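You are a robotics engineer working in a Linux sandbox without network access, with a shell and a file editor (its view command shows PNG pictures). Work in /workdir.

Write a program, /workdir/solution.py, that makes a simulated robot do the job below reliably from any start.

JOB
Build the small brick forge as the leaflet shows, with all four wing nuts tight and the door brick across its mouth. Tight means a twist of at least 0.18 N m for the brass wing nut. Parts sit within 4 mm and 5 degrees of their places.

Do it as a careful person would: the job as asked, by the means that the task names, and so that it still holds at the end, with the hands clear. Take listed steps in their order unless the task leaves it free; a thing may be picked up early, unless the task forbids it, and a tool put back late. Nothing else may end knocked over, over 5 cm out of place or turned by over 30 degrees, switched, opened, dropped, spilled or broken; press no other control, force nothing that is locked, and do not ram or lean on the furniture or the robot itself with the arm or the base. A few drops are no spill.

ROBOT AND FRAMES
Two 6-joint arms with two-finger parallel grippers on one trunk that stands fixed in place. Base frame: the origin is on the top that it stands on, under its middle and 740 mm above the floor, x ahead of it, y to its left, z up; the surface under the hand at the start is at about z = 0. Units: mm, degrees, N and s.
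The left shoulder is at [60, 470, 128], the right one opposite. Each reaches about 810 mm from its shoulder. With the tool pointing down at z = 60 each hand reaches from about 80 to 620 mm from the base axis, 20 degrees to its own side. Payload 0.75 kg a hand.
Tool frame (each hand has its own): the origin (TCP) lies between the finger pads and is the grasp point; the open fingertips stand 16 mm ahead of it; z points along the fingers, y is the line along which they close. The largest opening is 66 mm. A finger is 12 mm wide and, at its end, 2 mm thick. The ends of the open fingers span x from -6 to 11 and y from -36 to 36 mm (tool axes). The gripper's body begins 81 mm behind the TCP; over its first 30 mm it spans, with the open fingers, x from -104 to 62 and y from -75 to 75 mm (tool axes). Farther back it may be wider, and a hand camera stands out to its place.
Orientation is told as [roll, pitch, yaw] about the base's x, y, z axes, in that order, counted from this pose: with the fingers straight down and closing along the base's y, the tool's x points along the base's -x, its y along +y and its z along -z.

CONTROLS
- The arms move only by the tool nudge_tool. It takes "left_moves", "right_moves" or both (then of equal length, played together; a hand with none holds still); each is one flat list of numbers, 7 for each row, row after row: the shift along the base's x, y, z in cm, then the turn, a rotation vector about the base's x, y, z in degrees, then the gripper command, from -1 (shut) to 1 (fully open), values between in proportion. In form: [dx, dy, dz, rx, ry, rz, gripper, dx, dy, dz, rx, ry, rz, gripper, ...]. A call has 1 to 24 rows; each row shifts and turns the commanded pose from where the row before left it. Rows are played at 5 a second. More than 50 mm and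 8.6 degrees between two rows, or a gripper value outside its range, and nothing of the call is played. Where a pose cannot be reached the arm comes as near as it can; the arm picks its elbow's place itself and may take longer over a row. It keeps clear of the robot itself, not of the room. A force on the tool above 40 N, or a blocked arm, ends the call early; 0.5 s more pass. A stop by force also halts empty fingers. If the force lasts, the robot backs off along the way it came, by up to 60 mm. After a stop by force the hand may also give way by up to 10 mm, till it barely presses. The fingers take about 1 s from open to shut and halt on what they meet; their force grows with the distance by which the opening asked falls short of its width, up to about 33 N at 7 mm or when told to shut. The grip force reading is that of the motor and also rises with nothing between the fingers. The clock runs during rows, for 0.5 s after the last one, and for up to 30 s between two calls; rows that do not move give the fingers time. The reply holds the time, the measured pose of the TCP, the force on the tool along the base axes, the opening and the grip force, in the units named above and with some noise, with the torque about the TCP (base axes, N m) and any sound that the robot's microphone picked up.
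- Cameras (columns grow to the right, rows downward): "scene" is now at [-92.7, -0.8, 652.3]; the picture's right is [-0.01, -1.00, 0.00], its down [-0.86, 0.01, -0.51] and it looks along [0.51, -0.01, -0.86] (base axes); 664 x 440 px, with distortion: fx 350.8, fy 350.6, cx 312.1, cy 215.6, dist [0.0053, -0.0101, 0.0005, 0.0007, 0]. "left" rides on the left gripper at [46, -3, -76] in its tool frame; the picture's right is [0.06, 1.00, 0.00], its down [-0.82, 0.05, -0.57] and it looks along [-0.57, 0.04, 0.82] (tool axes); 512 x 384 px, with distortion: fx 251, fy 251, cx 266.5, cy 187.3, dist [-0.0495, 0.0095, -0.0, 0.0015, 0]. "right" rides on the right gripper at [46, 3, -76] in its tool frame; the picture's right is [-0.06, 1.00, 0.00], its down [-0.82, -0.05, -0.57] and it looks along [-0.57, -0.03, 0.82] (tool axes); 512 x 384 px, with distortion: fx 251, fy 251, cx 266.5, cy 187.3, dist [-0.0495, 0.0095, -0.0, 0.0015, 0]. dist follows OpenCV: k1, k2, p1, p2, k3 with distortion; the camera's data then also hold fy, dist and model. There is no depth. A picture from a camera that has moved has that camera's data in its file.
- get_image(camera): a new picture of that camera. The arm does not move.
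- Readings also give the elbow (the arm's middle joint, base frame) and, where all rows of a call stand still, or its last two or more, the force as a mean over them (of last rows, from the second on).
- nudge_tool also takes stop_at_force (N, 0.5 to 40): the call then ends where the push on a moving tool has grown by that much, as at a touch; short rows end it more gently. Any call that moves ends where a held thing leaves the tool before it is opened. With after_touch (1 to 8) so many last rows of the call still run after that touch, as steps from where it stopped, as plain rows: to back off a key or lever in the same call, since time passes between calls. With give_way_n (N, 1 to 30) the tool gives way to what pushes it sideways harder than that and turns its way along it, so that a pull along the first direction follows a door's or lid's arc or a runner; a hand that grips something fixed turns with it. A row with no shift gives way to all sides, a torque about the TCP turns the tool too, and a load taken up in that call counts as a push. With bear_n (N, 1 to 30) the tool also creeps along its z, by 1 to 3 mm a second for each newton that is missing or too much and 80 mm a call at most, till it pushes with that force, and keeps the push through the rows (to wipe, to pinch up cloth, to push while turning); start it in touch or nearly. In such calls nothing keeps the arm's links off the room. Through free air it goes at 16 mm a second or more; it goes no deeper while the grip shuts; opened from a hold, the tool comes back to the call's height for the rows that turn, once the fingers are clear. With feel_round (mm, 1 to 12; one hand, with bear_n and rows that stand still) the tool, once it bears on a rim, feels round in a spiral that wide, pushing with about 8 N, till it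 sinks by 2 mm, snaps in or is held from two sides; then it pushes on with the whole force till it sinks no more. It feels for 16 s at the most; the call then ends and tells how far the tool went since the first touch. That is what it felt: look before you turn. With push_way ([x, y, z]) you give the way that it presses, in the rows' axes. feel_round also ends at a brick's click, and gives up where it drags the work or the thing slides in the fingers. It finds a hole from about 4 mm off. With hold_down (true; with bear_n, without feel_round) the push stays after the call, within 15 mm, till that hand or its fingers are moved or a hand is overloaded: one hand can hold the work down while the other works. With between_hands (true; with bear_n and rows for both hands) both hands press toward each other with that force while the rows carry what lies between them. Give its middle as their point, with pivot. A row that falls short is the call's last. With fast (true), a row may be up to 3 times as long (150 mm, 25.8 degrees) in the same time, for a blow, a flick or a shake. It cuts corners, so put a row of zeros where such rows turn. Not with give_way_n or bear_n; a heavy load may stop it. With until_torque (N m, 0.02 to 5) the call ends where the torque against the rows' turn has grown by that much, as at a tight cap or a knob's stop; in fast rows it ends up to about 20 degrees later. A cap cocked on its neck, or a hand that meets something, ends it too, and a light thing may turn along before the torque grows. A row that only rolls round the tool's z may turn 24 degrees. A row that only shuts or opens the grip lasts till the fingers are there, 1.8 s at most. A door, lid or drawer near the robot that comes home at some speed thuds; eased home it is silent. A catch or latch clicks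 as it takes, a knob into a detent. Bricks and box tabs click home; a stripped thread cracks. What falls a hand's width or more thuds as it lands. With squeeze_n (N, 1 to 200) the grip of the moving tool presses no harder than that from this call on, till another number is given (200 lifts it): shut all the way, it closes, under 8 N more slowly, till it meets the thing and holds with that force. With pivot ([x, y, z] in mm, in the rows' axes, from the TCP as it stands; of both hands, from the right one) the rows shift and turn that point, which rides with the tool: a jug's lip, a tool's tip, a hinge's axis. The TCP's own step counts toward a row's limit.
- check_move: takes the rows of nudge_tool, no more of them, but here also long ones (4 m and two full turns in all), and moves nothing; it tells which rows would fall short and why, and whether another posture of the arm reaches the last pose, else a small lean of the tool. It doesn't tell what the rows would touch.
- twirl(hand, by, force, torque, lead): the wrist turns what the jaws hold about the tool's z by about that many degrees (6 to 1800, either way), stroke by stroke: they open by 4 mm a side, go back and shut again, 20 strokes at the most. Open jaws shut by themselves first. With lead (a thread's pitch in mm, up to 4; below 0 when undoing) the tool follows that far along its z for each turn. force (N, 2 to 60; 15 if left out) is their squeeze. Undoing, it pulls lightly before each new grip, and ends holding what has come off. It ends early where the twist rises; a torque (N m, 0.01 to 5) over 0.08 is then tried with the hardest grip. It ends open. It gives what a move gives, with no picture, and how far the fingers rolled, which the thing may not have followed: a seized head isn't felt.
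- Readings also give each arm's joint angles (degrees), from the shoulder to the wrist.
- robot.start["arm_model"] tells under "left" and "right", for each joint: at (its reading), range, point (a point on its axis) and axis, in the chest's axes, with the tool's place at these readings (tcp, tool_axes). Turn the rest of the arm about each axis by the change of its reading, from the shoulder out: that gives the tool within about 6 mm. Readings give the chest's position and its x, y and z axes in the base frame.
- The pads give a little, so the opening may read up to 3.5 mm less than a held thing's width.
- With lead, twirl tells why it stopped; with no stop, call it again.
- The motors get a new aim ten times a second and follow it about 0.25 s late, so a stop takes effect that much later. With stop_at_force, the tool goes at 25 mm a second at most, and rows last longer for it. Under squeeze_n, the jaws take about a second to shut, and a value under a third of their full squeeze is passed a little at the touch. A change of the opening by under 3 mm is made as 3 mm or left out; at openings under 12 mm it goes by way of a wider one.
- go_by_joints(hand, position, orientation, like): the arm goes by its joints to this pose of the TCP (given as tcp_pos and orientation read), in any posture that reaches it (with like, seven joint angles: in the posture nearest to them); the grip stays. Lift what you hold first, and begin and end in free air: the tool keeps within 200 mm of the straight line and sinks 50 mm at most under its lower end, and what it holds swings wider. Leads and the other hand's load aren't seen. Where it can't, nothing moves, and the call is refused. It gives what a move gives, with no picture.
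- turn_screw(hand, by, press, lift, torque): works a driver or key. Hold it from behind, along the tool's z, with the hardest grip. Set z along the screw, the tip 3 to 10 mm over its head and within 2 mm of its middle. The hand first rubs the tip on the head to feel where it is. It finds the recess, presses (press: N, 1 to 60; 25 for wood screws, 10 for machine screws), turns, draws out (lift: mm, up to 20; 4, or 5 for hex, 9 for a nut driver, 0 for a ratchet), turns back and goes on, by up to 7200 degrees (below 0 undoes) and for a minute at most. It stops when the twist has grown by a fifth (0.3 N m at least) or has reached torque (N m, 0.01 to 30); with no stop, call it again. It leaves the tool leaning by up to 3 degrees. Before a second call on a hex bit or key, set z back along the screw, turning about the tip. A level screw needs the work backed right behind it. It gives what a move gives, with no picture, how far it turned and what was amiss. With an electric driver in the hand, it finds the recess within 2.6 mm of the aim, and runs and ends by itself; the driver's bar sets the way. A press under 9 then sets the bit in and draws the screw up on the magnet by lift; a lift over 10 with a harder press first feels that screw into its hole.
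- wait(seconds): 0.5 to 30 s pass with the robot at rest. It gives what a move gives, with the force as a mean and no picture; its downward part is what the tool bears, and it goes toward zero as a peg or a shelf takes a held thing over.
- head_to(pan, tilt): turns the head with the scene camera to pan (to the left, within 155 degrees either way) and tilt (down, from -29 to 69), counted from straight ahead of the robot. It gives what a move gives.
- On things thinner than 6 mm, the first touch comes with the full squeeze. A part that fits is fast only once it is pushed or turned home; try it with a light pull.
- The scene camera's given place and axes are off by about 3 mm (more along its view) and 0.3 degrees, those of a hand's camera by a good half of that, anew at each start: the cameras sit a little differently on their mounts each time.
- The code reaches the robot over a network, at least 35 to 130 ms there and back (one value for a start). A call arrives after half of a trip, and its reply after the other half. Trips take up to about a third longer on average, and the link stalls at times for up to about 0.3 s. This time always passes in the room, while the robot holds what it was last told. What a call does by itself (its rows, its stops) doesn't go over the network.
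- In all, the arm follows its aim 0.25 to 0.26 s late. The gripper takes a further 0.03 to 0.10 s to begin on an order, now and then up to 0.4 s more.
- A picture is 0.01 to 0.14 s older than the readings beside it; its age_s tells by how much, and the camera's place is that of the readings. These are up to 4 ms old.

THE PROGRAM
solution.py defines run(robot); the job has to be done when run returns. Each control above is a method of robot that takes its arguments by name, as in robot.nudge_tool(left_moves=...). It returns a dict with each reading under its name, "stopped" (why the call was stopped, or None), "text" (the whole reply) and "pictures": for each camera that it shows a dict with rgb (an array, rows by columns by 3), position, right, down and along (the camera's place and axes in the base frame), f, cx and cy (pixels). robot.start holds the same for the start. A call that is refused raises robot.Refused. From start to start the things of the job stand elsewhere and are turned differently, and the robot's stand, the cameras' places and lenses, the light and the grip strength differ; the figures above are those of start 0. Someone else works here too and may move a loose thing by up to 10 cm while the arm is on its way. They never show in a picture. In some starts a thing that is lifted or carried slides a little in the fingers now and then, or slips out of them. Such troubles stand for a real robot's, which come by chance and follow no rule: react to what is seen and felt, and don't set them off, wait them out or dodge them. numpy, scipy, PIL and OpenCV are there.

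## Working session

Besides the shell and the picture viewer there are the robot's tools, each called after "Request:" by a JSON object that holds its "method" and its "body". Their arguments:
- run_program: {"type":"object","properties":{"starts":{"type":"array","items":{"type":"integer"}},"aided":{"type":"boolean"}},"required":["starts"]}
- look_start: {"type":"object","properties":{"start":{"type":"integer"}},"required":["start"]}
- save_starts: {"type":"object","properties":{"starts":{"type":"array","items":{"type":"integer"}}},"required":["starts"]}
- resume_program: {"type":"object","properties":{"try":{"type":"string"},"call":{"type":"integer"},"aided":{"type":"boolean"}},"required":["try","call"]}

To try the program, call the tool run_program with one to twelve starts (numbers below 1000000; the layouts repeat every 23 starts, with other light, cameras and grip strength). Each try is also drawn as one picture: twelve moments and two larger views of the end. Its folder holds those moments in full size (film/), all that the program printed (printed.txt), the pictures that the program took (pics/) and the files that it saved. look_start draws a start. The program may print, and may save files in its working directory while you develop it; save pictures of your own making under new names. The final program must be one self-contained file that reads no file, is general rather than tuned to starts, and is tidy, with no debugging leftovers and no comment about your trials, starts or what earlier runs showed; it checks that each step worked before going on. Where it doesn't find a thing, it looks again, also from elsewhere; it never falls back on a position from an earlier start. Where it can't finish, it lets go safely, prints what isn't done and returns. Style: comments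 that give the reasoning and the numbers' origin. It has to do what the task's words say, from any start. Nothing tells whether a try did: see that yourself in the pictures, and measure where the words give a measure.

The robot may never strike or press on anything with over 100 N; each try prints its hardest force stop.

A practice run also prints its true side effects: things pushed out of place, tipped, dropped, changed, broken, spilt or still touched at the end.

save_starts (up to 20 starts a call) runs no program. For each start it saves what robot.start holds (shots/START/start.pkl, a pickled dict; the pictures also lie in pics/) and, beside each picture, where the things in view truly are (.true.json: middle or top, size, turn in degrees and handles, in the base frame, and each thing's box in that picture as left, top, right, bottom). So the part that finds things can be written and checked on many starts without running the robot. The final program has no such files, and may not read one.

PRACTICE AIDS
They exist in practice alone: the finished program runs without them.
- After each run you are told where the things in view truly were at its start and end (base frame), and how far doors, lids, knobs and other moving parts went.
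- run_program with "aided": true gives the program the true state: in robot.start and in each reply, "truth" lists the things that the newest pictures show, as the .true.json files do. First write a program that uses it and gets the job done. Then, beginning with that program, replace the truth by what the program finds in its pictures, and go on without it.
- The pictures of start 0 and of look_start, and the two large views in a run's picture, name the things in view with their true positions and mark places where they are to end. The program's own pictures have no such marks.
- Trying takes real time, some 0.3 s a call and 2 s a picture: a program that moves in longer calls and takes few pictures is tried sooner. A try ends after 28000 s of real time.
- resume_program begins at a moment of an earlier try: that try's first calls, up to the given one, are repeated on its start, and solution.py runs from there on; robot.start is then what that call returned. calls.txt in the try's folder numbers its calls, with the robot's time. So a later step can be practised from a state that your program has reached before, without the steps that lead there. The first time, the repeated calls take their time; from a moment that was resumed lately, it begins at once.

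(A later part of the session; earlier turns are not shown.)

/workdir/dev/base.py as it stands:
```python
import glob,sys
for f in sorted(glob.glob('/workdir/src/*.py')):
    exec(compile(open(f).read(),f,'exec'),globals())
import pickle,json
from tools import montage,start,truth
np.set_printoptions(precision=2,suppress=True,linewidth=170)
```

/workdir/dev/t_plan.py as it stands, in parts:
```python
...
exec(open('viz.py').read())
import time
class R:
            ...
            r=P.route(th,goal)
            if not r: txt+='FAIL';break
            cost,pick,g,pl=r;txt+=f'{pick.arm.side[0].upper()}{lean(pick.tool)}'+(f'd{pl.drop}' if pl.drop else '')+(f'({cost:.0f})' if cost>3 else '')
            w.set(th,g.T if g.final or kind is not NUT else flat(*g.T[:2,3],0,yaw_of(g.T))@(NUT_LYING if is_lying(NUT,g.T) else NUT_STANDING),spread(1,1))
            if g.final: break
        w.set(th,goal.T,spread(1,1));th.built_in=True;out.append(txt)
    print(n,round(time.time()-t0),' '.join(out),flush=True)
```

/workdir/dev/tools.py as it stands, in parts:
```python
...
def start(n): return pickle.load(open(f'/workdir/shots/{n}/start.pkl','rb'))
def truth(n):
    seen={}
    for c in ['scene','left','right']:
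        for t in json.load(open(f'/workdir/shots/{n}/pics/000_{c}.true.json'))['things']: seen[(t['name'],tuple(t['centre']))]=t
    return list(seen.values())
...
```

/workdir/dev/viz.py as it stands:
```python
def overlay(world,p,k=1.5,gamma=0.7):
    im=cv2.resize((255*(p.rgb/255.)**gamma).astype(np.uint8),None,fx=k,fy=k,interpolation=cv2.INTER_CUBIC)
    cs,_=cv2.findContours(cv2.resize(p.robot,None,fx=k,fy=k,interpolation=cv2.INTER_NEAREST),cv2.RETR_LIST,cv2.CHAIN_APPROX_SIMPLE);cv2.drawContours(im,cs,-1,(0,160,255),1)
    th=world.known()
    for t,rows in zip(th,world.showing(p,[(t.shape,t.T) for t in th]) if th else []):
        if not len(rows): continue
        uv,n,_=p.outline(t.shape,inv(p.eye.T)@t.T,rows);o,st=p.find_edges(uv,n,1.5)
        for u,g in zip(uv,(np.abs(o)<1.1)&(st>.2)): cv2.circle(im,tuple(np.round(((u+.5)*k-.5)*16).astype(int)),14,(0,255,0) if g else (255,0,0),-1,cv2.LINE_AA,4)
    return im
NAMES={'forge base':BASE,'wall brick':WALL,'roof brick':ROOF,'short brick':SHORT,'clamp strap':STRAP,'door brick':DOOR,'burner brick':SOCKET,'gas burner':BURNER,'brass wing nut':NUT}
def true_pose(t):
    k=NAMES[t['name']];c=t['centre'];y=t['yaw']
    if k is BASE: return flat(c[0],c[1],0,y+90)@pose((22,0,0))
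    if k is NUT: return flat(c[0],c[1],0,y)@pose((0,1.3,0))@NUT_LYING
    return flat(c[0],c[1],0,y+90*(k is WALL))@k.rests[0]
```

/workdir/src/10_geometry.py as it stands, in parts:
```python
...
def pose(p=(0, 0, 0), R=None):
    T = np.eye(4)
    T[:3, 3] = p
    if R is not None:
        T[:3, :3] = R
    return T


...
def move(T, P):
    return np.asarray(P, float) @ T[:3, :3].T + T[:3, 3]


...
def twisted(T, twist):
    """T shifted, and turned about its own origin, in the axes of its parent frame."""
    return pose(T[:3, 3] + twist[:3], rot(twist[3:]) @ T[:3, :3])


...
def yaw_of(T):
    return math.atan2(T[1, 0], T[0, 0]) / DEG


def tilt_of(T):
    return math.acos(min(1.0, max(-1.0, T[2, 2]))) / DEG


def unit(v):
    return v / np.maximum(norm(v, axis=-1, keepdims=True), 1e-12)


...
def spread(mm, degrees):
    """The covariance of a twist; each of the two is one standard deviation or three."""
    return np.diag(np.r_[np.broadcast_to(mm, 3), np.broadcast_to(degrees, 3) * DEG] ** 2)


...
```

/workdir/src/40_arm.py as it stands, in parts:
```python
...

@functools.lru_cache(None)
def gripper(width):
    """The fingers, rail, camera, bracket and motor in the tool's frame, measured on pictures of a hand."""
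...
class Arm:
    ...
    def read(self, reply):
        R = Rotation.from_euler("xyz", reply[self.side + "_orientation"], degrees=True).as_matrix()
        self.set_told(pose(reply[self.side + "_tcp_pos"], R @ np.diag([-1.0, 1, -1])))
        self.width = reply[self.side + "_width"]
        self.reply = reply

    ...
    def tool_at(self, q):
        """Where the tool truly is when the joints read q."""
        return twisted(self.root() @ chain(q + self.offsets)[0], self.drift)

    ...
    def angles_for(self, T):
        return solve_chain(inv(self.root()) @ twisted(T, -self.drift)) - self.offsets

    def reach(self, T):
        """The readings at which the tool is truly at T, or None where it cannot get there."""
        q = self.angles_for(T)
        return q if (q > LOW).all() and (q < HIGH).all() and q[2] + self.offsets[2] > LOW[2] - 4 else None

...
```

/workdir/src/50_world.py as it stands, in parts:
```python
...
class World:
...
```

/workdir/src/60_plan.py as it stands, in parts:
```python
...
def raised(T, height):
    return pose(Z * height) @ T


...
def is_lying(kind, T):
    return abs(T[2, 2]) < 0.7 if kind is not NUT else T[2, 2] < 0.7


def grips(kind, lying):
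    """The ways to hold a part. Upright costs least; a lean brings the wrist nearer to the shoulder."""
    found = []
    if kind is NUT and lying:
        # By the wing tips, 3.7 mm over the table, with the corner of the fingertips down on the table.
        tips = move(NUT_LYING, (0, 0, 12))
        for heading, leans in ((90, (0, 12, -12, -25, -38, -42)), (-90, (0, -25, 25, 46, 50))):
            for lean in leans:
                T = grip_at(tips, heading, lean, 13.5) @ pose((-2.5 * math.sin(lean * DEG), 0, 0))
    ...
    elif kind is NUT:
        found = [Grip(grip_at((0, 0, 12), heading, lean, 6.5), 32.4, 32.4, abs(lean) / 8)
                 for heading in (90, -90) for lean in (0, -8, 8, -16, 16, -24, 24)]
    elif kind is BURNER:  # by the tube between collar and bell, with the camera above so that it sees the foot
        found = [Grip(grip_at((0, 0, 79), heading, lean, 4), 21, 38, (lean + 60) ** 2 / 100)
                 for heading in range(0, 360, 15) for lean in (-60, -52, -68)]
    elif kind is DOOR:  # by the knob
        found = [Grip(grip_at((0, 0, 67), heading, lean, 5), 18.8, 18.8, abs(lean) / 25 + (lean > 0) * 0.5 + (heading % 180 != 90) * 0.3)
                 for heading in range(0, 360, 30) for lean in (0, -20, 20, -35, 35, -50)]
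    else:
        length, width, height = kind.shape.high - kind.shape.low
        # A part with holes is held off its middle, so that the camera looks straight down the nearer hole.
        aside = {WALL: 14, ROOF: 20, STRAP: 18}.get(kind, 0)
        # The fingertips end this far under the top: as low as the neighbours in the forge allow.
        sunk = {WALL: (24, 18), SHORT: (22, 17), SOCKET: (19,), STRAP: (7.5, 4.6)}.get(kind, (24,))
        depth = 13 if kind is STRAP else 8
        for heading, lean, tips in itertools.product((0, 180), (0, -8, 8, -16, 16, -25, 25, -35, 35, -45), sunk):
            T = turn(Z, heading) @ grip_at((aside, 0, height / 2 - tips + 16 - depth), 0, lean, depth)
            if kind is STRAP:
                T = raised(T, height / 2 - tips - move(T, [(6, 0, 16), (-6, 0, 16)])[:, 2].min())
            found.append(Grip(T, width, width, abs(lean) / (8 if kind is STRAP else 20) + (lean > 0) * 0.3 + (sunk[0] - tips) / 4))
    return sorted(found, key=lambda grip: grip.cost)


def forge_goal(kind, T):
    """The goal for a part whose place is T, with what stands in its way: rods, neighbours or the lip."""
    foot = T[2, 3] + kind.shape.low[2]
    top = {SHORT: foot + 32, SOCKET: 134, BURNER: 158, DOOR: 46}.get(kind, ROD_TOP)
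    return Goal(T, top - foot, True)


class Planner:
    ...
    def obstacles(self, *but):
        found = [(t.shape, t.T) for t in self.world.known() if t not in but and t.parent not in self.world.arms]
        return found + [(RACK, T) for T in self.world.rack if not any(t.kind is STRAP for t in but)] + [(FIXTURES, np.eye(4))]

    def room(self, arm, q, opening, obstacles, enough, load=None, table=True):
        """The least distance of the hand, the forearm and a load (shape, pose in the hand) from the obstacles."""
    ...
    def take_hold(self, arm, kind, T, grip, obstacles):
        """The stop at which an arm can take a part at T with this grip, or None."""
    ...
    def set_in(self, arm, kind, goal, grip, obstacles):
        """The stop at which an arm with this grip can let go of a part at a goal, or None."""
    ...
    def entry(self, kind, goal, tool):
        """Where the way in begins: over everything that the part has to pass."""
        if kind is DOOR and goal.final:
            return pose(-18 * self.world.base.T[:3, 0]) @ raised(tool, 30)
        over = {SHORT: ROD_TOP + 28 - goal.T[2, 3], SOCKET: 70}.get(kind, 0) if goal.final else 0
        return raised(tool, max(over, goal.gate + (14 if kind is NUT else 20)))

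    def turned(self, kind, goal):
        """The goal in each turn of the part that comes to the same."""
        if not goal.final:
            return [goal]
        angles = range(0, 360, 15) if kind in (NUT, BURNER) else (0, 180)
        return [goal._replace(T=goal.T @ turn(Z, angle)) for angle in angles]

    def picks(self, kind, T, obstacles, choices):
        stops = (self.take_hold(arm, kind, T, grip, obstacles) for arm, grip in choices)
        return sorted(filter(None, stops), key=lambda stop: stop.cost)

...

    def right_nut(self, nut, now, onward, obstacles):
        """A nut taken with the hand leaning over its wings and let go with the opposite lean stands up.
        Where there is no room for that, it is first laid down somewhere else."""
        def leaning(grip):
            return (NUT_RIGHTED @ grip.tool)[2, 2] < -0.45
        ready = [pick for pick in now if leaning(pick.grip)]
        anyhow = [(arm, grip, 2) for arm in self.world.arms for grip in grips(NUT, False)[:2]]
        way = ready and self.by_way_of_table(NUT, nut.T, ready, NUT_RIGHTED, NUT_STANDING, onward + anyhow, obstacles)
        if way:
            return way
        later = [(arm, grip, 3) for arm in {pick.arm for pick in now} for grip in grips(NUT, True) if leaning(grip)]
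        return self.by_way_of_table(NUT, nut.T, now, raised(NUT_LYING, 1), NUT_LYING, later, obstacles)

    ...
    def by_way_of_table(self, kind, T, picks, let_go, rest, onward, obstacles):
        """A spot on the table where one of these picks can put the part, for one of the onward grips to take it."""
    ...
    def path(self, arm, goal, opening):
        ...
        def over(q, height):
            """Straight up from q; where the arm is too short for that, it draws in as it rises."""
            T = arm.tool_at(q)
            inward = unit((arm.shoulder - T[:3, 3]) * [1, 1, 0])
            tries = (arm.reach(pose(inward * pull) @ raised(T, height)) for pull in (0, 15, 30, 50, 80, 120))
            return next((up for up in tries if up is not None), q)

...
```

```bash
cd /workdir/dev; cat > t_dbg.py <<'E'
from base import *
exec(open('viz.py').read())
class R:
    def __init__(s,st): s.start=st
def setup(n,upto):
    w=World(R(start(n)));P=Planner(w)
    for t in truth(n):
        k=NAMES[t['name']];th=[x for x in w.things if x.kind is k and x.local is None][0];w.set(th,true_pose(t),spread(1,1))
    for kind,place in STEPS[:upto]:
        c=[t for t in w.things if t.kind is kind and not t.built_in];th=c[0]
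        w.set(th,w.base.T@place,spread(1,1));th.built_in=True
    return w,P
for n in range(23):
    w,P=setup(n,0);print(n,w.base.T[:2,3].round(),round(yaw_of(w.base.T)),[round(min(norm(move(w.base.T,(x,y,0))[:2]-a.shoulder[:2]) for a in w.arms)) for x,y in RODS+[(-96,0),(58,0)]])
for n,k in ((3,2),(2,16)):
    w,P=setup(n,k);kind,place=STEPS[k];goal=forge_goal(kind,w.base.T@place);th=[t for t in w.things if t.kind is kind and not t.built_in][0];ob=P.obstacles(th)
    for a in w.arms:
        for g in grips(kind,False):
            for e in P.turned(kind,goal):
                tool=e.T@g.tool;en=P.entry(kind,e,tool)
                if a.reach(tool) is not None: print(n,a.side,round(180-tilt_of(tool)),round(yaw_of(tool)),a.angles_for(tool).round(),a.angles_for(en).round(),[round(P.room(a,a.angles_for(raised(tool,d)),g.spread+9,ob,8,table=False),1) for d in (0,7,13,30)])
E
python3 t_dbg.py | head -90
```

```text
0 [218. -30.] 2 [486, 437, 455, 394, 441, 492]
1 [335. -90.] 0 [547, 458, 493, 391, 420, 505]
2 [387.  51.] -169 [537, 457, 608, 508, 582, 508]
3 [353.   4.] 2 [530, 542, 474, 480, 509, 582]
4 [ 321. -126.] 1 [510, 424, 454, 354, 380, 470]
5 [304.  26.] 1 [483, 529, 431, 478, 469, 536]
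6 [293. -50.] 2 [539, 462, 497, 403, 438, 512]
7 [335.  26.] 1 [503, 547, 445, 491, 480, 554]
8 [336.  60.] 0 [480, 572, 417, 520, 448, 529]
9 [336. -90.] 0 [547, 458, 493, 392, 420, 506]
10 [347.   9.] 0 [525, 539, 466, 482, 499, 576]
11 [375.  10.] 0 [543, 558, 480, 497, 509, 592]
12 [ 345. -130.] 5 [521, 445, 456, 366, 382, 486]
13 [317. -20.] 1 [528, 499, 478, 442, 477, 550]
14 [364.  24.] 2 [523, 564, 463, 503, 495, 573]
15 [337. -92.] -2 [546, 455, 495, 391, 422, 504]
16 [ 326. -133.] 1 [508, 423, 450, 352, 376, 468]
17 [333. -64.] 0 [567, 475, 515, 412, 443, 524]
18 [ 331. -111.] 4 [527, 445, 467, 371, 393, 489]
19 [ 342. -114.] -1 [532, 445, 476, 376, 403, 491]
20 [335. -90.] 0 [547, 458, 493, 391, 420, 505]
21 [330. -93.] 6 [542, 460, 480, 386, 407, 504]
22 [335. -90.] 0 [547, 458, 493, 391, 420, 505]
3 left 0 92 [-53.  56.  30.   0.  94.  35.] [-53.  55.  11.   0. 114.  35.] [np.float64(-7.0), np.float64(-1.0), np.float64(5.0), 8]
3 left 0 -88 [ -53.   56.   30.   -0.   94. -145.] [ -53.   55.   11.   -0.  114. -145.] [np.float64(-7.0), np.float64(-1.0), np.float64(5.0), 8]
3 left 0 -88 [ -53.   56.   30.   -0.   94. -145.] [ -53.   55.   11.   -0.  114. -145.] [np.float64(-7.0), np.float64(-1.0), np.float64(5.0), 8]
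3 left 0 92 [-53.  56.  30.   0.  94.  35.] [-53.  55.  11.   0. 114.  35.] [np.float64(-7.0), np.float64(-1.0), np.float64(5.0), 8]
3 left 8 -88 [ -51.   47.   48.   -5.   78. -142.] [ -51.   54.   11.   -5.  108. -145.] [np.float64(4.8), np.float64(7.0), 8, 8]
3 left 8 -88 [ -51.   47.   48.   -5.   78. -142.] [ -51.   54.   11.   -5.  108. -145.] [np.float64(4.8), np.float64(7.0), 8, 8]
3 left 8 92 [-51.  47.  48.  -5.  78.  38.] [-51.  54.  11.  -5. 108.  35.] [np.float64(-15.3), np.float64(-8.8), np.float64(-2.9), 8]
3 left 8 92 [-51.  47.  48.  -5.  78.  38.] [-51.  54.  11.  -5. 108.  35.] [np.float64(-15.3), np.float64(-8.8), np.float64(-2.9), 8]
3 left 16 -88 [ -49.   41.   60.  -11.   66. -138.] [ -49.   41.   36.  -10.   90. -142.] [np.float64(-3.5), np.float64(-1.6), np.float64(0.0), 8]
3 left 16 -88 [ -49.   41.   60.  -11.   66. -138.] [ -49.   41.   36.  -10.   90. -142.] [np.float64(-3.5), np.float64(-1.6), np.float64(0.0), 8]
3 left 16 92 [-49.  41.  60. -11.  66.  42.] [-49.  41.  36. -10.  90.  38.] [np.float64(-6.5), np.float64(-6.0), np.float64(-6.1), np.float64(7.3)]
3 left 16 92 [-49.  41.  60. -11.  66.  42.] [-49.  41.  36. -10.  90.  38.] [np.float64(-6.5), np.float64(-6.0), np.float64(-6.1), np.float64(7.3)]
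3 left 0 92 [-53.  56.  29.   0.  95.  35.] [-53.  54.  11.   0. 114.  35.] [np.float64(-3.0), np.float64(4.0), 8, 8]
3 left 0 -88 [ -53.   56.   29.   -0.   95. -145.] [ -53.   54.   11.   -0.  114. -145.] [np.float64(-3.0), np.float64(4.0), 8, 8]
3 left 25 -88 [ -47.   36.   71.  -20.   55. -130.] [ -47.   33.   53.  -17.   75. -138.] [np.float64(-15.4), np.float64(-13.4), np.float64(-8.8), np.float64(5.1)]
3 left 0 -88 [ -53.   56.   29.   -0.   95. -145.] [ -53.   54.   11.   -0.  114. -145.] [np.float64(-3.0), np.float64(4.0), 8, 8]
3 left 0 92 [-53.  56.  29.   0.  95.  35.] [-53.  54.  11.   0. 114.  35.] [np.float64(-3.0), np.float64(4.0), 8, 8]
3 left 25 -88 [ -47.   36.   71.  -20.   55. -130.] [ -47.   33.   53.  -17.   75. -138.] [np.float64(-15.4), np.float64(-13.4), np.float64(-8.8), np.float64(5.1)]
3 left 25 92 [-47.  36.  71. -20.  55.  50.] [-47.  33.  53. -17.  75.  42.] [np.float64(-15.4), np.float64(-13.4), np.float64(-8.8), np.float64(2.0)]
3 left 25 92 [-47.  36.  71. -20.  55.  50.] [-47.  33.  53. -17.  75.  42.] [np.float64(-15.4), np.float64(-13.4), np.float64(-8.8), np.float64(2.0)]
3 left 8 -88 [ -51.   47.   48.   -5.   79. -143.] [ -51.   54.   11.   -5.  109. -145.] [np.float64(5.6), 8, 8, 8]
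3 left 8 -88 [ -51.   47.   48.   -5.   79. -143.] [ -51.   54.   11.   -5.  109. -145.] [np.float64(5.6), 8, 8, 8]
3 left 35 -88 [ -45.   33.   80.  -34.   45. -117.] [ -45.   27.   67.  -26.   62. -129.] [np.float64(-15.0), np.float64(-15.4), np.float64(-11.3), np.float64(2.6)]
3 left 35 -88 [ -45.   33.   80.  -34.   45. -117.] [ -45.   27.   67.  -26.   62. -129.] [np.float64(-15.0), np.float64(-15.4), np.float64(-11.3), np.float64(2.6)]
3 left 8 92 [-51.  47.  48.  -5.  79.  37.] [-51.  54.  11.  -5. 109.  35.] [np.float64(-10.8), np.float64(-3.9), np.float64(2.1), 8]
3 left 8 92 [-51.  47.  48.  -5.  79.  37.] [-51.  54.  11.  -5. 109.  35.] [np.float64(-10.8), np.float64(-3.9), np.float64(2.1), 8]
3 left 16 -88 [ -49.   41.   60.  -11.   67. -138.] [ -49.   42.   34.  -10.   91. -143.] [np.float64(-2.2), np.float64(-0.2), np.float64(2.3), 8]
3 left 35 92 [-45.  33.  80. -34.  45.  63.] [-45.  27.  67. -26.  62.  51.] [np.float64(-15.0), np.float64(-15.4), np.float64(-11.3), np.float64(2.6)]
3 left 16 -88 [ -49.   41.   60.  -11.   67. -138.] [ -49.   42.   34.  -10.   91. -143.] [np.float64(-2.2), np.float64(-0.2), np.float64(2.3), 8]
3 left 35 92 [-45.  33.  80. -34.  45.  63.] [-45.  27.  67. -26.  62.  51.] [np.float64(-15.0), np.float64(-15.4), np.float64(-11.3), np.float64(2.6)]
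3 left 45 -88 [-43.  32.  88. -54.  39. -97.] [ -43.   24.   77.  -40.   52. -117.] [np.float64(-13.4), np.float64(-15.0), np.float64(-10.7), np.float64(1.3)]
3 left 45 -88 [-43.  32.  88. -54.  39. -97.] [ -43.   24.   77.  -40.   52. -117.] [np.float64(-13.4), np.float64(-15.0), np.float64(-10.7), np.float64(1.3)]
3 left 16 92 [-49.  41.  60. -11.  67.  42.] [-49.  42.  34. -10.  91.  37.] [np.float64(-6.2), np.float64(-6.4), np.float64(-4.2), 8]
3 left 16 92 [-49.  41.  60. -11.  67.  42.] [-49.  42.  34. -10.  91.  37.] [np.float64(-6.2), np.float64(-6.4), np.float64(-4.2), 8]
3 left 25 -88 [ -47.   36.   70.  -20.   56. -131.] [ -47.   33.   52.  -17.   76. -138.] [np.float64(-14.8), np.float64(-9.7), np.float64(-4.3), 8]
3 left 25 -88 [ -47.   36.   70.  -20.   56. -131.] [ -47.   33.   52.  -17.   76. -138.] [np.float64(-14.8), np.float64(-9.7), np.float64(-4.3), 8]
3 left 25 92 [-47.  36.  70. -20.  56.  49.] [-47.  33.  52. -17.  76.  42.] [np.float64(-14.8), np.float64(-9.7), np.float64(-4.3), np.float64(5.6)]
3 left 25 92 [-47.  36.  70. -20.  56.  49.] [-47.  33.  52. -17.  76.  42.] [np.float64(-14.8), np.float64(-9.7), np.float64(-4.3), np.float64(5.6)]
3 left 35 -88 [ -45.   33.   80.  -34.   45. -118.] [ -45.   27.   66.  -26.   63. -130.] [np.float64(-15.4), np.float64(-12.1), np.float64(-7.2), np.float64(6.7)]
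3 left 35 -88 [ -45.   33.   80.  -34.   45. -118.] [ -45.   27.   66.  -26.   63. -130.] [np.float64(-15.4), np.float64(-12.1), np.float64(-7.2), np.float64(6.7)]
3 left 35 92 [-45.  33.  80. -34.  45.  62.] [-45.  27.  66. -26.  63.  50.] [np.float64(-15.4), np.float64(-12.1), np.float64(-7.2), np.float64(6.7)]
3 left 35 92 [-45.  33.  80. -34.  45.  62.] [-45.  27.  66. -26.  63.  50.] [np.float64(-15.4), np.float64(-12.1), np.float64(-7.2), np.float64(6.7)]
3 left 45 -88 [-43.  31.  88. -53.  39. -98.] [ -43.   23.   76.  -39.   53. -118.] [np.float64(-14.3), np.float64(-11.4), np.float64(-7.2), np.float64(4.8)]
3 left 45 -88 [-43.  31.  88. -53.  39. -98.] [ -43.   23.   76.  -39.   53. -118.] [np.float64(-14.3), np.float64(-11.4), np.float64(-7.2), np.float64(4.8)]
3 right 8 92 [ 52.  50.  42.   5.  82. 139.] [ 52.  55.  11.   5. 108. 142.] [np.float64(4.8), np.float64(7.0), 8, 8]
3 right 8 92 [ 52.  50.  42.   5.  82. 139.] [ 52.  55.  11.   5. 108. 142.] [np.float64(4.8), np.float64(7.0), 8, 8]
3 right 8 -88 [ 52.  50.  42.   5.  82. -41.] [ 52.  55.  11.   5. 108. -38.] [np.float64(-15.3), np.float64(-8.8), np.float64(-2.9), 8]
3 right 8 -88 [ 52.  50.  42.   5.  82. -41.] [ 52.  55.  11.   5. 108. -38.] [np.float64(-15.3), np.float64(-8.8), np.float64(-2.9), 8]
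3 right 16 92 [ 50.  44.  55.  11.  69. 135.] [ 50.  48.  25.  11.  96. 140.] [np.float64(-3.5), np.float64(-1.6), np.float64(0.0), 8]
3 right 16 92 [ 50.  44.  55.  11.  69. 135.] [ 50.  48.  25.  11.  96. 140.] [np.float64(-3.5), np.float64(-1.6), np.float64(0.0), 8]
3 right 16 -88 [ 50.  44.  55.  11.  69. -45.] [ 50.  48.  25.  11.  96. -40.] [np.float64(-6.5), np.float64(-6.0), np.float64(-6.1), np.float64(7.3)]
3 right 16 -88 [ 50.  44.  55.  11.  69. -45.] [ 50.  48.  25.  11.  96. -40.] [np.float64(-6.5), np.float64(-6.0), np.float64(-6.1), np.float64(7.3)]
3 right 25 92 [ 48.  39.  66.  20.  58. 127.] [ 48.  37.  47.  18.  79. 135.] [np.float64(-15.4), np.float64(-13.4), np.float64(-8.8), np.float64(5.1)]
3 right 25 92 [ 48.  39.  66.  20.  58. 127.] [ 48.  37.  47.  18.  79. 135.] [np.float64(-15.4), np.float64(-13.4), np.float64(-8.8), np.float64(5.1)]
3 right 25 -88 [ 48.  39.  66.  20.  58. -53.] [ 48.  37.  47.  18.  79. -45.] [np.float64(-15.4), np.float64(-13.4), np.float64(-8.8), np.float64(2.0)]
3 right 25 -88 [ 48.  39.  66.  20.  58. -53.] [ 48.  37.  47.  18.  79. -45.] [np.float64(-15.4), np.float64(-13.4), np.float64(-8.8), np.float64(2.0)]
3 right 8 92 [ 52.  50.  41.   5.  83. 139.] [ 52.  54.  11.   5. 108. 142.] [np.float64(5.6), 8, 8, 8]
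3 right 8 92 [ 52.  50.  41.   5.  83. 139.] [ 52.  54.  11.   5. 108. 142.] [np.float64(5.6), 8, 8, 8]
3 right 35 92 [ 45.  36.  76.  34.  48. 115.] [ 45.  30.  61.  27.  66. 127.] [np.float64(-15.0), np.float64(-15.4), np.float64(-11.3), np.float64(2.6)]
3 right 35 92 [ 45.  36.  76.  34.  48. 115.] [ 45.  30.  61.  27.  66. 127.] [np.float64(-15.0), np.float64(-15.4), np.float64(-11.3), np.float64(2.6)]
3 right 8 -88 [ 52.  50.  41.   5.  83. -41.] [ 52.  54.  11.   5. 108. -38.] [np.float64(-10.8), np.float64(-3.9), np.float64(2.1), 8]
3 right 8 -88 [ 52.  50.  41.   5.  83. -41.] [ 52.  54.  11.   5. 108. -38.] [np.float64(-10.8), np.float64(-3.9), np.float64(2.1), 8]
3 right 16 92 [ 50.  44.  54.  11.  70. 135.] [ 50.  49.  21.  11.  98. 141.] [np.float64(-2.2), np.float64(-0.2), np.float64(2.3), 8]
3 right 35 -88 [ 45.  36.  76.  34.  48. -65.] [ 45.  30.  61.  27.  66. -53.] [np.float64(-15.0), np.float64(-15.4), np.float64(-11.3), np.float64(2.6)]
3 right 16 92 [ 50.  44.  54.  11.  70. 135.] [ 50.  49.  21.  11.  98. 141.] [np.float64(-2.2), np.float64(-0.2), np.float64(2.3), 8]
3 right 35 -88 [ 45.  36.  76.  34.  48. -65.] [ 45.  30.  61.  27.  66. -53.] [np.float64(-15.0), np.float64(-15.4), np.float64(-11.3), np.float64(2.6)]
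3 right 45 92 [43. 34. 83. 52. 43. 97.] [ 43.  27.  72.  40.  56. 115.] [np.float64(-13.4), np.float64(-15.0), np.float64(-10.7), np.float64(1.3)]
```

```bash
cd /workdir/dev; python3 t_dbg.py | grep "^2 [lr]" | sed 's/np.float64//g' | sort -u | head -50
```

```text
2 left 20 -109 [ -37.   46.   44.  -19.   84. -107.] [ -36.   53.   23.  -19.   97. -110.] [(-6.6), (-5.0), (-3.7), (-0.1)]
2 left 20 -139 [-50.  58.  21.  20. 101. -87.] [-49.  60.  11.  21. 108. -83.] [(-18.1), (-13.9), (-10.0), (-3.5)]
2 left 20 -169 [-50.  42.  51.  18.  78. -63.] [-48.  45.  39.  17.  85. -59.] [(-20.9), (-13.9), (-10.0), (-12.2)]
2 left 20 -19 [-47.  35.  63.  10.  65. 149.] [-45.  37.  54.   9.  71. 152.] [(-18.1), (-13.9), (-9.8), (-4.5)]
2 left 20 -79 [ -39.   37.   59.  -14.   68. -137.] [ -38.   40.   49.  -13.   76. -137.] [(-9.8), (-6.7), (-5.1), (-1.0)]
2 left 20 101 [-39.  37.  59. -14.  68.  43.] [-38.  40.  49. -13.  76.  43.] [(-9.8), (-6.7), (-5.1), (-1.0)]
2 left 20 11 [-50.  42.  51.  18.  78. 117.] [-48.  45.  39.  17.  85. 121.] [(-23.9), (-22.3), (-22.6), (-23.6)]
2 left 20 131 [-43.  34.  65.  -2.  61.   7.] [-41.  36.  56.  -3.  68.   8.] [(-14.0), (-11.1), (-8.2), (-11.2)]
2 left 20 161 [-47.  35.  63.  10.  65. -31.] [-45.  37.  54.   9.  71. -28.] [(-18.1), (-13.9), (-9.8), (-4.5)]
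2 left 20 41 [-50.  58.  21.  20. 101.  93.] [-49.  60.  11.  21. 108.  97.] [(-18.1), (-13.9), (-10.0), (-6.4)]
2 left 20 71 [-37.  46.  44. -19.  84.  73.] [-36.  53.  23. -19.  97.  70.] [(-6.6), (-5.0), (-3.7), (-0.1)]
2 left 35 -109 [-32.  42.  55. -35.  77. -97.] [ -31.   46.   42.  -34.   85. -101.] [(-4.5), (-3.1), (-2.4), (-0.3)]
2 left 35 -139 [-55.  57.  27.  35.  98. -92.] [-54.  62.  11.  37. 106. -84.] [(-22.8), (-21.1), (-23.1), (-15.3)]
2 left 35 -169 [-54.  37.  64.  35.  67. -76.] [-52.  38.  57.  33.  71. -70.] [(-46.3), (-44.2), (-43.9), (-33.2)]
2 left 35 -19 [-49.  28.  80.  25.  44. 136.] [-48.  28.  74.  22.  48. 141.] [(-19.1), (-21.1), (-23.1), (-14.9)]
2 left 35 -79 [ -36.   30.   76.  -30.   51. -122.] [ -34.   32.   68.  -29.   58. -124.] [(-12.1), (-9.8), (-7.5), (-1.9)]
2 left 35 101 [-36.  30.  76. -30.  51.  58.] [-34.  32.  68. -29.  58.  56.] [(-12.1), (-9.8), (-7.5), (-1.9)]
2 left 35 11 [-54.  37.  64.  35.  67. 104.] [-52.  38.  57.  33.  71. 110.] [(-46.3), (-44.2), (-43.9), (-33.2)]
2 left 35 131 [-42.  25.  84.  -7.  36.  11.] [-40.  26.  78.  -7.  42.  12.] [(-14.9), (-15.1), (-11.8), (-11.8)]
2 left 35 161 [-49.  28.  80.  25.  44. -44.] [-48.  28.  74.  22.  48. -39.] [(-22.8), (-21.1), (-23.1), (-14.9)]
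2 left 35 41 [-55.  57.  27.  35.  98.  88.] [-54.  62.  11.  37. 106.  96.] [(-19.1), (-21.1), (-23.1), (-15.3)]
2 left 35 71 [-32.  42.  55. -35.  77.  83.] [-31.  46.  42. -34.  85.  79.] [(-4.5), (-3.1), (-2.4), (-0.3)]
2 left 50 -109 [-28.  42.  62. -52.  74. -85.] [-27.  44.  52. -50.  80. -90.] [(-1.3), (-1.2), (-0.9), (-0.4)]
2 left 50 -19 [-52.  24.  93.  57.  30. 104.] [-50.  24.  89.  48.  32. 115.] [(-24.3), (-23.9), (-24.5), (-17.9)]
2 left 50 -79 [-32.  28.  88. -58.  41. -96.] [ -31.   28.   81.  -52.   46. -102.] [(-15.8), (-14.3), (-13.1), (-3.1)]
2 left 50 11 [-58.  36.  73.  54.  62.  88.] [-56.  35.  68.  52.  64.  94.] [(-30.6), (-32.9), (-34.9), (-38.3)]
2 left 50 41 [-59.  59.  30.  50.  98.  84.] [-57.  66.  11.  52. 105.  95.] [(-24.3), (-23.9), (-24.5), (-17.9)]
2 right 35 -109 [ 48.  53.  35.  15.  60. -27.] [ 47.  62.  11.  14.  74. -24.] [(-14.9), (-15.1), (-11.8), (-11.8)]
2 right 35 -139 [54. 51. 39. -9. 56. 16.] [53. 62. 11. -7. 72. 12.] [(-22.8), (-21.1), (-23.1), (-14.9)]
2 right 35 41 [  54.   51.   39.   -9.   56. -164.] [  53.   62.   11.   -7.   72. -168.] [(-19.1), (-21.1), (-23.1), (-14.9)]
2 right 35 71 [ 48.  53.  35.  15.  60. 153.] [ 47.  62.  11.  14.  74. 156.] [(-14.9), (-15.1), (-11.8), (-11.8)]
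2 right 50 101 [ 40.  63.  22.  45.  71. 114.] [ 40.  66.  11.  44.  78. 119.] [(-15.8), (-14.3), (-13.1), (-5.1)]
2 right 50 11 [  62.   53.   41.  -45.   58. -114.] [  61.   60.   23.  -40.   66. -124.] [(-30.6), (-32.9), (-34.9), (-38.3)]
2 right 50 41 [  55.   41.   64.  -24.   28. -149.] [  54.   43.   55.  -18.   34. -157.] [(-24.3), (-23.9), (-24.5), (-17.9)]
2 right 50 71 [ 47.  43.  61.  35.  34. 134.] [ 45.  45.  51.  30.  41. 139.] [(-22.2), (-15.9), (-15.3), (-6.6)]
```

```bash
cd /workdir; python3 - <<'E'
p='src/60_plan.py';s=open(p).read()
a=s.index('    def picks(self');b=s.index('    def right_nut')
s=s[:a]+'''    def picks(self, kind, T, obstacles, choices, most=None):
        stops = (self.take_hold(arm, kind, T, grip, obstacles) for arm, grip in choices)
        return sorted(itertools.islice(filter(None, stops), most), key=lambda stop: stop.cost)

    def endings(self, kind, goal, obstacles):
        """The better ways to hold a part as it goes to its goal, each as (stop, turn of the goal)."""
        found, tried = [], {}
        for grip, arm in itertools.product(grips(kind, False), self.world.arms):
            if found and grip.cost > 2.5 + min(stop.cost + stop.grip.cost for stop, _ in found):
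                break
            stops = []
            for end in self.turned(kind, goal):
                key = arm, tuple(np.round(end.T @ grip.tool, 2).ravel())  # other grips and turns give the same pose
                if key not in tried:
                    tried[key] = self.set_in(arm, kind, end, grip, obstacles)
                if tried[key]:
                    stops.append((tried[key]._replace(grip=grip), end))
            found += sorted(stops, key=lambda pair: pair[0].cost)[:1]
        return found

    def route(self, thing, goal):
        """The first pick and place of the cheapest way to bring a part to its goal: (cost, pick, goal, place)."""
        kind, obstacles = thing.kind, self.obstacles(thing)
        lying = is_lying(kind, thing.T)
        endings = self.endings(kind, goal, obstacles)
        if not endings:
            return None
        direct = [(pick.cost + place.cost, pick, end, place) for place, end in ([] if lying else endings)
                  for pick in self.picks(kind, thing.T, obstacles, [(place.arm, place.grip)])]
        best = min(direct, key=lambda way: way[0], default=None)
        onward = [(stop.arm, stop.grip, stop.cost) for stop, _ in endings]
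        if best and best[0] < 3 + min(grip.cost + cost for _, grip, cost in onward):
            return best
        now = self.picks(kind, thing.T, obstacles, [(arm, grip) for grip in grips(kind, lying) for arm in self.world.arms], 30)
        if not now:
            return best
        if kind is NUT and lying:
            return self.right_nut(thing, now, onward, obstacles)
        rest = NUT_STANDING if kind is NUT else kind.rests[-1 if kind is STRAP else 0]
        relay = self.by_way_of_table(kind, thing.T, now, rest, rest, onward, obstacles)
        return min(filter(None, (best, relay)), key=lambda way: way[0], default=None)

'''+s[b:]
s=s.replace('def grips(kind, lying):','@functools.lru_cache(None)\ndef grips(kind, lying):')
s=s.replace('for heading in range(0, 360, 30) for lean in (0, -20, 20, -35, 35, -50)]','for heading in range(0, 360, 15) for lean in (0, -20, 20, -35, 35, -50, -62)]')
s=s.replace('''        over = {SHORT: ROD_TOP + 28 - goal.T[2, 3], SOCKET: 70}.get(kind, 0) if goal.final else 0
        return raised(tool, max(over, goal.gate + (14 if kind is NUT else 20)))''','''        return raised(tool, goal.gate + (12 if kind in (NUT, SHORT) else 32 if kind is SOCKET and goal.final else 18))''')
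s=s.replace('''            """Straight up from q; where the arm is too short for that, it draws in as it rises."""
            T = arm.tool_at(q)
            inward = unit((arm.shoulder - T[:3, 3]) * [1, 1, 0])
            tries = (arm.reach(pose(inward * pull) @ raised(T, height)) for pull in (0, 15, 30, 50, 80, 120))''','''            """Straight up from q; where the arm is too short for that, the wrist draws in as it rises."""
            T = raised(arm.tool_at(q), height)
            inward = unit((arm.shoulder - T[:3, 3]) * [1, 1, 0])
            tries = (arm.reach(twisted(T, np.r_[inward * pull, np.cross(Z, inward) * lean * DEG]))
                     for lean, pull in ((0, 0), (5, 0), (10, 0), (16, 0), (22, 10), (25, 40), (25, 90)))''')
s=s.replace("(0, -8, 8, -16, 16, -25, 25, -35, 35, -45), sunk)","(0, -8, 8, -12, 12, -17, 17, -25, 25, -35, 35, -45), sunk)")
open(p,'w').write(s)
E
cd dev; (python3 t_plan.py 0 2 11 14 & python3 t_plan.py 3 4 8 10; wait)
```

```text
0 23 wall :L12d5 wall :L0(5)R17d9 short:R8 wall :L0 wall :L0(4)R0 short:L0 roof :R0 roof :R0 strap:R0d5 strap:R0d5 wing :R0(6)R38(4)R0 wing :R38R0 wing :R38(4)R0 wing :R38(4)R0 burne:R0 burne:L60 door :L20
3 24 wall :L25d13(4) wall :R8d7 short:L8 wall :L0 wall :L0R0 short:L12 roof :L12 roof :R0 strap:R12d5 strap:R0d5 wing :FAIL wing :R0(6)R38(4)R0 wing :R42(5)L0 wing :R38(4)R0 burne:R17 burne:L60 door :L35(5)L20
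2 13 wall :L35d11(5) wall :L12d5 short:L8 wall :L35 wall :L0 short:L0 roof :L0 roof :L8 strap:R12d5 strap:R0d3(5)L0d3 wing :R0(6)R38(4)R0 wing :R0(6)R38(4)L0 wing :FAIL wing :FAIL burne:R35 burne:L60 door :FAIL
4 20 wall :R8d13 wall :R8d7 short:R8 wall :L0R0 wall :L0R0 short:L35 roof :R0 roof :R0 strap:R0d5 strap:R0d5 wing :R25(7)R38(3)R0 wing :R42(3)R0 wing :R38(3)R0 wing :R38R0 burne:R0 burne:L60 door :L50
11 10 wall :L8d7 wall :R8d7 short:L12 wall :L0 wall :L35 short:L17 roof :R25 roof :R0 strap:R17d5(4) strap:R0d5 wing :R0(6)R38(5)L8 wing :R38(4)R8 wing :FAIL wing :FAIL burne:R25 burne:L60 door :L20
8 13 wall :L8d7 wall :L12d5 short:L8 wall :L0 wall :L8 short:L35(3) roof :R25 roof :R12 strap:R0d3(4)L0d3 strap:R8d5 wing :R0(6)R38(4)L0 wing :R42(5)R16 wing :FAIL wing :FAIL burne:R25 burne:L60 door :L20
14 18 wall :L0d13 wall :L0(4)R8d7 short:L8 wall :L0 wall :L25 short:L12 roof :L12 roof :R8 strap:R17d5(5) strap:R0d5 wing :R38(3)L0 wing :R38(5)R8 wing :FAIL wing :FAIL burne:R25 burne:L60 door :L35(5)L20
10 12 wall :L8d7 wall :L0(5)R8d7 short:L8 wall :L0 wall :L35 short:L12 roof :R17 roof :R0 strap:R12d5 strap:R0d5 wing :R38(5)L0 wing :FAIL wing :FAIL wing :FAIL burne:R17 burne:L60 door :L20
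```

```bash
cd /workdir/dev; python3 - <<'E'
s=open('t_plan.py').read()
s=s.replace("if not r: txt+='FAIL';break","""if not r:
                ob=P.obstacles(th);txt+=f'FAIL(end {len(P.endings(kind,goal,ob))} picks {len(P.picks(kind,th.T,ob,itertools.product(w.arms,grips(kind,is_lying(kind,th.T)))))} at {th.T[:3,3].round()} {round(yaw_of(th.T))})';break""")
s=s.replace("out.append(txt)","out.append(txt) if 'FAIL' in txt or not os.environ.get('F') else 0").replace('import time','import time,os')
open('t_plan.py','w').write(s)
E
export F=1; (python3 t_plan.py 2 11 14 & python3 t_plan.py 3 8 10; wait); python3 - <<'E'
from tools import *
for n in range(23): print(n,[(t['centre'][:2],t['yaw'],t['tilt']) for t in truth(n) if 'nut' in t['name']])
E
```

```text
2 13 wing :FAIL(end 12 picks 0 at [ 295. -326.    8.] 50) wing :FAIL(end 10 picks 0 at [ 295. -326.    8.] 50) door :FAIL(end 0 picks 112 at [518. 247.   0.] -102)
3 23 wing :FAIL(end 10 picks 0 at [477. -86.   8.] 83)
11 10 wing :FAIL(end 14 picks 0 at [ 295. -326.    8.] 50) wing :FAIL(end 14 picks 0 at [ 295. -326.    8.] 50)
8 14 wing :FAIL(end 10 picks 0 at [ 295. -326.    8.] 50) wing :FAIL(end 20 picks 0 at [ 295. -326.    8.] 50)
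14 19 wing :FAIL(end 14 picks 0 at [ 295. -326.    8.] 50) wing :FAIL(end 18 picks 0 at [ 295. -326.    8.] 50)
10 13 wing :FAIL(end 18 picks 0 at [ 657. -250.    8.] 26) wing :FAIL(end 14 picks 0 at [ 295. -326.    8.] 50) wing :FAIL(end 18 picks 0 at [ 295. -326.    8.] 50)
0 [([248.0, -334.0], 109.0, 112), ([519.0, -554.0], 168.0, 112)]
1 [([397.0, -540.0], 104.0, 112), ([407.0, -640.0], -79.0, 112)]
2 [([524.0, -190.0], 59.0, 112), ([476.0, -241.0], 56.0, 112)]
3 [([485.0, -87.0], 83.0, 112), ([599.0, -404.0], 83.0, 112)]
4 [([181.0, -527.0], 60.0, 112), ([462.0, -176.0], 24.0, 112)]
5 [([433.0, -83.0], 18.0, 112), ([530.0, -329.0], -172.0, 112)]
6 [([437.0, -522.0], 132.0, 112), ([486.0, -435.0], -161.0, 112)]
7 [([184.0, -388.0], 139.0, 112), ([392.0, -458.0], 173.0, 112)]
8 [([514.0, -363.0], -84.0, 112), ([303.0, -437.0], -9.0, 112)]
9 [([515.0, -272.0], -11.0, 112), ([380.0, -609.0], 134.0, 112)]
10 [([661.0, -257.0], 26.0, 112), ([510.0, -250.0], -43.0, 112)]
11 [([548.0, -276.0], 104.0, 112), ([484.0, -338.0], -175.0, 112)]
12 [([489.0, -189.0], 100.0, 112), ([231.0, -545.0], -156.0, 112)]
13 [([440.0, -75.0], 99.0, 112), ([272.0, -568.0], -10.0, 112)]
14 [([384.0, -480.0], -138.0, 112), ([44.0, -270.0], -81.0, 112)]
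15 [([643.0, -352.0], -101.0, 112), ([64.0, -347.0], 86.0, 112)]
16 [([108.0, -281.0], 39.0, 112), ([217.0, -300.0], 13.0, 112)]
17 [([514.0, -328.0], 86.0, 112), ([507.0, -107.0], -69.0, 112)]
18 [([294.0, -652.0], -32.0, 112), ([416.0, -320.0], -170.0, 112)]
19 [([428.0, -573.0], -148.0, 112), ([606.0, -353.0], -89.0, 112)]
20 [([244.0, -435.0], 156.0, 112), ([388.0, -563.0], 83.0, 112)]
21 [([443.0, -373.0], -160.0, 112), ([609.0, -343.0], -88.0, 112)]
22 [([598.0, -383.0], 34.0, 112), ([628.0, -447.0], 64.0, 112)]
```

```bash
cd /workdir/dev; python3 - <<'E'
from tools import *
for t in truth(3): print(t['name'],t['centre'],t['yaw'])
E
```

```text
forge base [331.0, 3.0, 74.0] -88.0
wall brick [287.0, 154.0, 16.0] -85.0
wall brick [168.0, 72.0, 16.0] 176.0
wall brick [428.0, 248.0, 16.0] 92.0
wall brick [302.0, 517.0, 16.0] -46.0
short brick [515.0, 373.0, 16.0] 110.0
roof brick [364.0, -464.0, 16.0] 12.0
clamp strap [234.0, -327.0, 15.0] -10.0
short brick [177.0, 293.0, 16.0] -179.0
roof brick [111.0, -158.0, 16.0] -81.0
clamp strap [225.0, -383.0, 15.0] -10.0
burner brick [474.0, -202.0, 28.0] 99.0
gas burner [280.0, 229.0, 74.0] 66.0
door brick [497.0, 63.0, 37.0] 85.0
brass wing nut [485.0, -87.0, 5.0] 83.0
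brass wing nut [599.0, -404.0, 5.0] 83.0
```

View /workdir/shots/3/pics/000_scene.png

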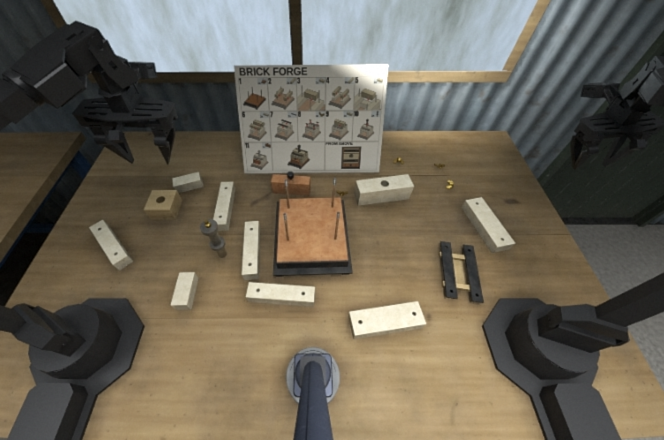

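```bash
cd /workdir/dev; python3 - <<'E'
from base import *
for n in range(26):
    s=start(n);print(n,s['left_tcp_pos'],s['right_tcp_pos'],s['head pan, tilt'] if 'head pan, tilt' in s else '')
print([k for k in s.keys()])
E
cat ../runs/007_start3/calls.txt | head -8
```

```text
0 [309.9, 169.0, 230.3] [277.0, -78.4, 265.6] [-0.7, 59.4]
1 [320.3, 149.3, 284.2] [332.4, -118.4, 261.2] [-6.4, 60.2]
2 [283.9, 307.2, 345.6] [395.7, -470.3, 203.5] [10.3, 56.2]
3 [332.5, 308.3, 286.5] [394.8, -609.1, 216.3] [0.1, 53.4]
4 [302.0, 183.5, 253.4] [278.0, -74.6, 263.3] [-4.2, 61.3]
5 [344.4, 236.3, 229.1] [344.7, -75.2, 228.0] [-1.5, 60.7]
6 [291.5, 200.0, 293.9] [339.5, -93.6, 228.1] [4.6, 57.7]
7 [281.3, 214.2, 308.0] [284.8, -48.2, 253.0] [0.7, 52.9]
8 [256.7, 330.8, 347.7] [395.4, -469.9, 203.4] [8.7, 59.6]
9 [327.9, 130.5, 228.9] [396.1, -471.1, 224.5] [0.5, 56.7]
10 [355.4, 339.0, 266.6] [395.5, -469.9, 203.5] [6.2, 65.2]
11 [303.5, 288.9, 329.8] [395.4, -469.1, 203.4] [-0.7, 60.8]
12 [363.1, 206.1, 229.3] [348.5, -57.7, 227.8] [-10.7, 64.2]
13 [326.4, 261.3, 261.1] [348.6, -54.7, 227.9] [-3.0, 62.8]
14 [305.1, 474.1, 345.7] [395.4, -470.9, 203.4] [3.7, 57.4]
15 [313.8, 162.0, 229.8] [346.1, -67.3, 228.7] [-0.2, 53.7]
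16 [276.9, 220.3, 300.2] [347.7, -62.7, 228.0] [-6.0, 59.7]
17 [378.1, 281.7, 260.6] [337.7, -100.2, 228.1] [-10.7, 67.9]
18 [316.5, 155.6, 228.8] [325.5, -136.0, 228.6] [-7.5, 54.0]
19 [280.6, 66.1, 274.5] [293.9, -195.1, 263.6] [-4.4, 58.6]
20 [363.5, 205.3, 229.2] [335.2, -107.0, 228.6] [-5.4, 65.6]
21 [346.2, 65.6, 227.8] [310.3, -167.3, 229.2] [-7.2, 57.7]
22 [312.1, 166.1, 272.4] [320.2, -147.7, 228.8] [-2.5, 58.8]
23 [346.0, 234.0, 252.6] [328.6, -126.4, 229.3] [-1.8, 63.5]
24 [269.8, 102.2, 283.3] [327.7, -129.9, 228.4] [-11.6, 63.4]
25 [353.8, 466.7, 315.7] [395.5, -470.1, 203.7] [10.7, 53.6]
['stopped', 'text', 'time_s', 'left_tcp_pos', 'left_orientation', 'left_contact_force', 'left_wrist_torque', 'left_width', 'left_grasp_force', 'left_joint angles', 'left_elbow', 'right_tcp_pos', 'right_orientation', 'right_contact_force', 'right_wrist_torque', 'right_width', 'right_grasp_force', 'right_joint angles', 'right_elbow', 'chest position', 'chest axes', 'head pan, tilt', 'pictures', 'arm_model']
1 2.0 s nudge_tool
2 4.3 s nudge_tool
3 5.4 s head_to
4 5.5 s get_image
5 6.9 s head_to
6 7.0 s get_image
7 8.6 s head_to
8 8.7 s get_image
```

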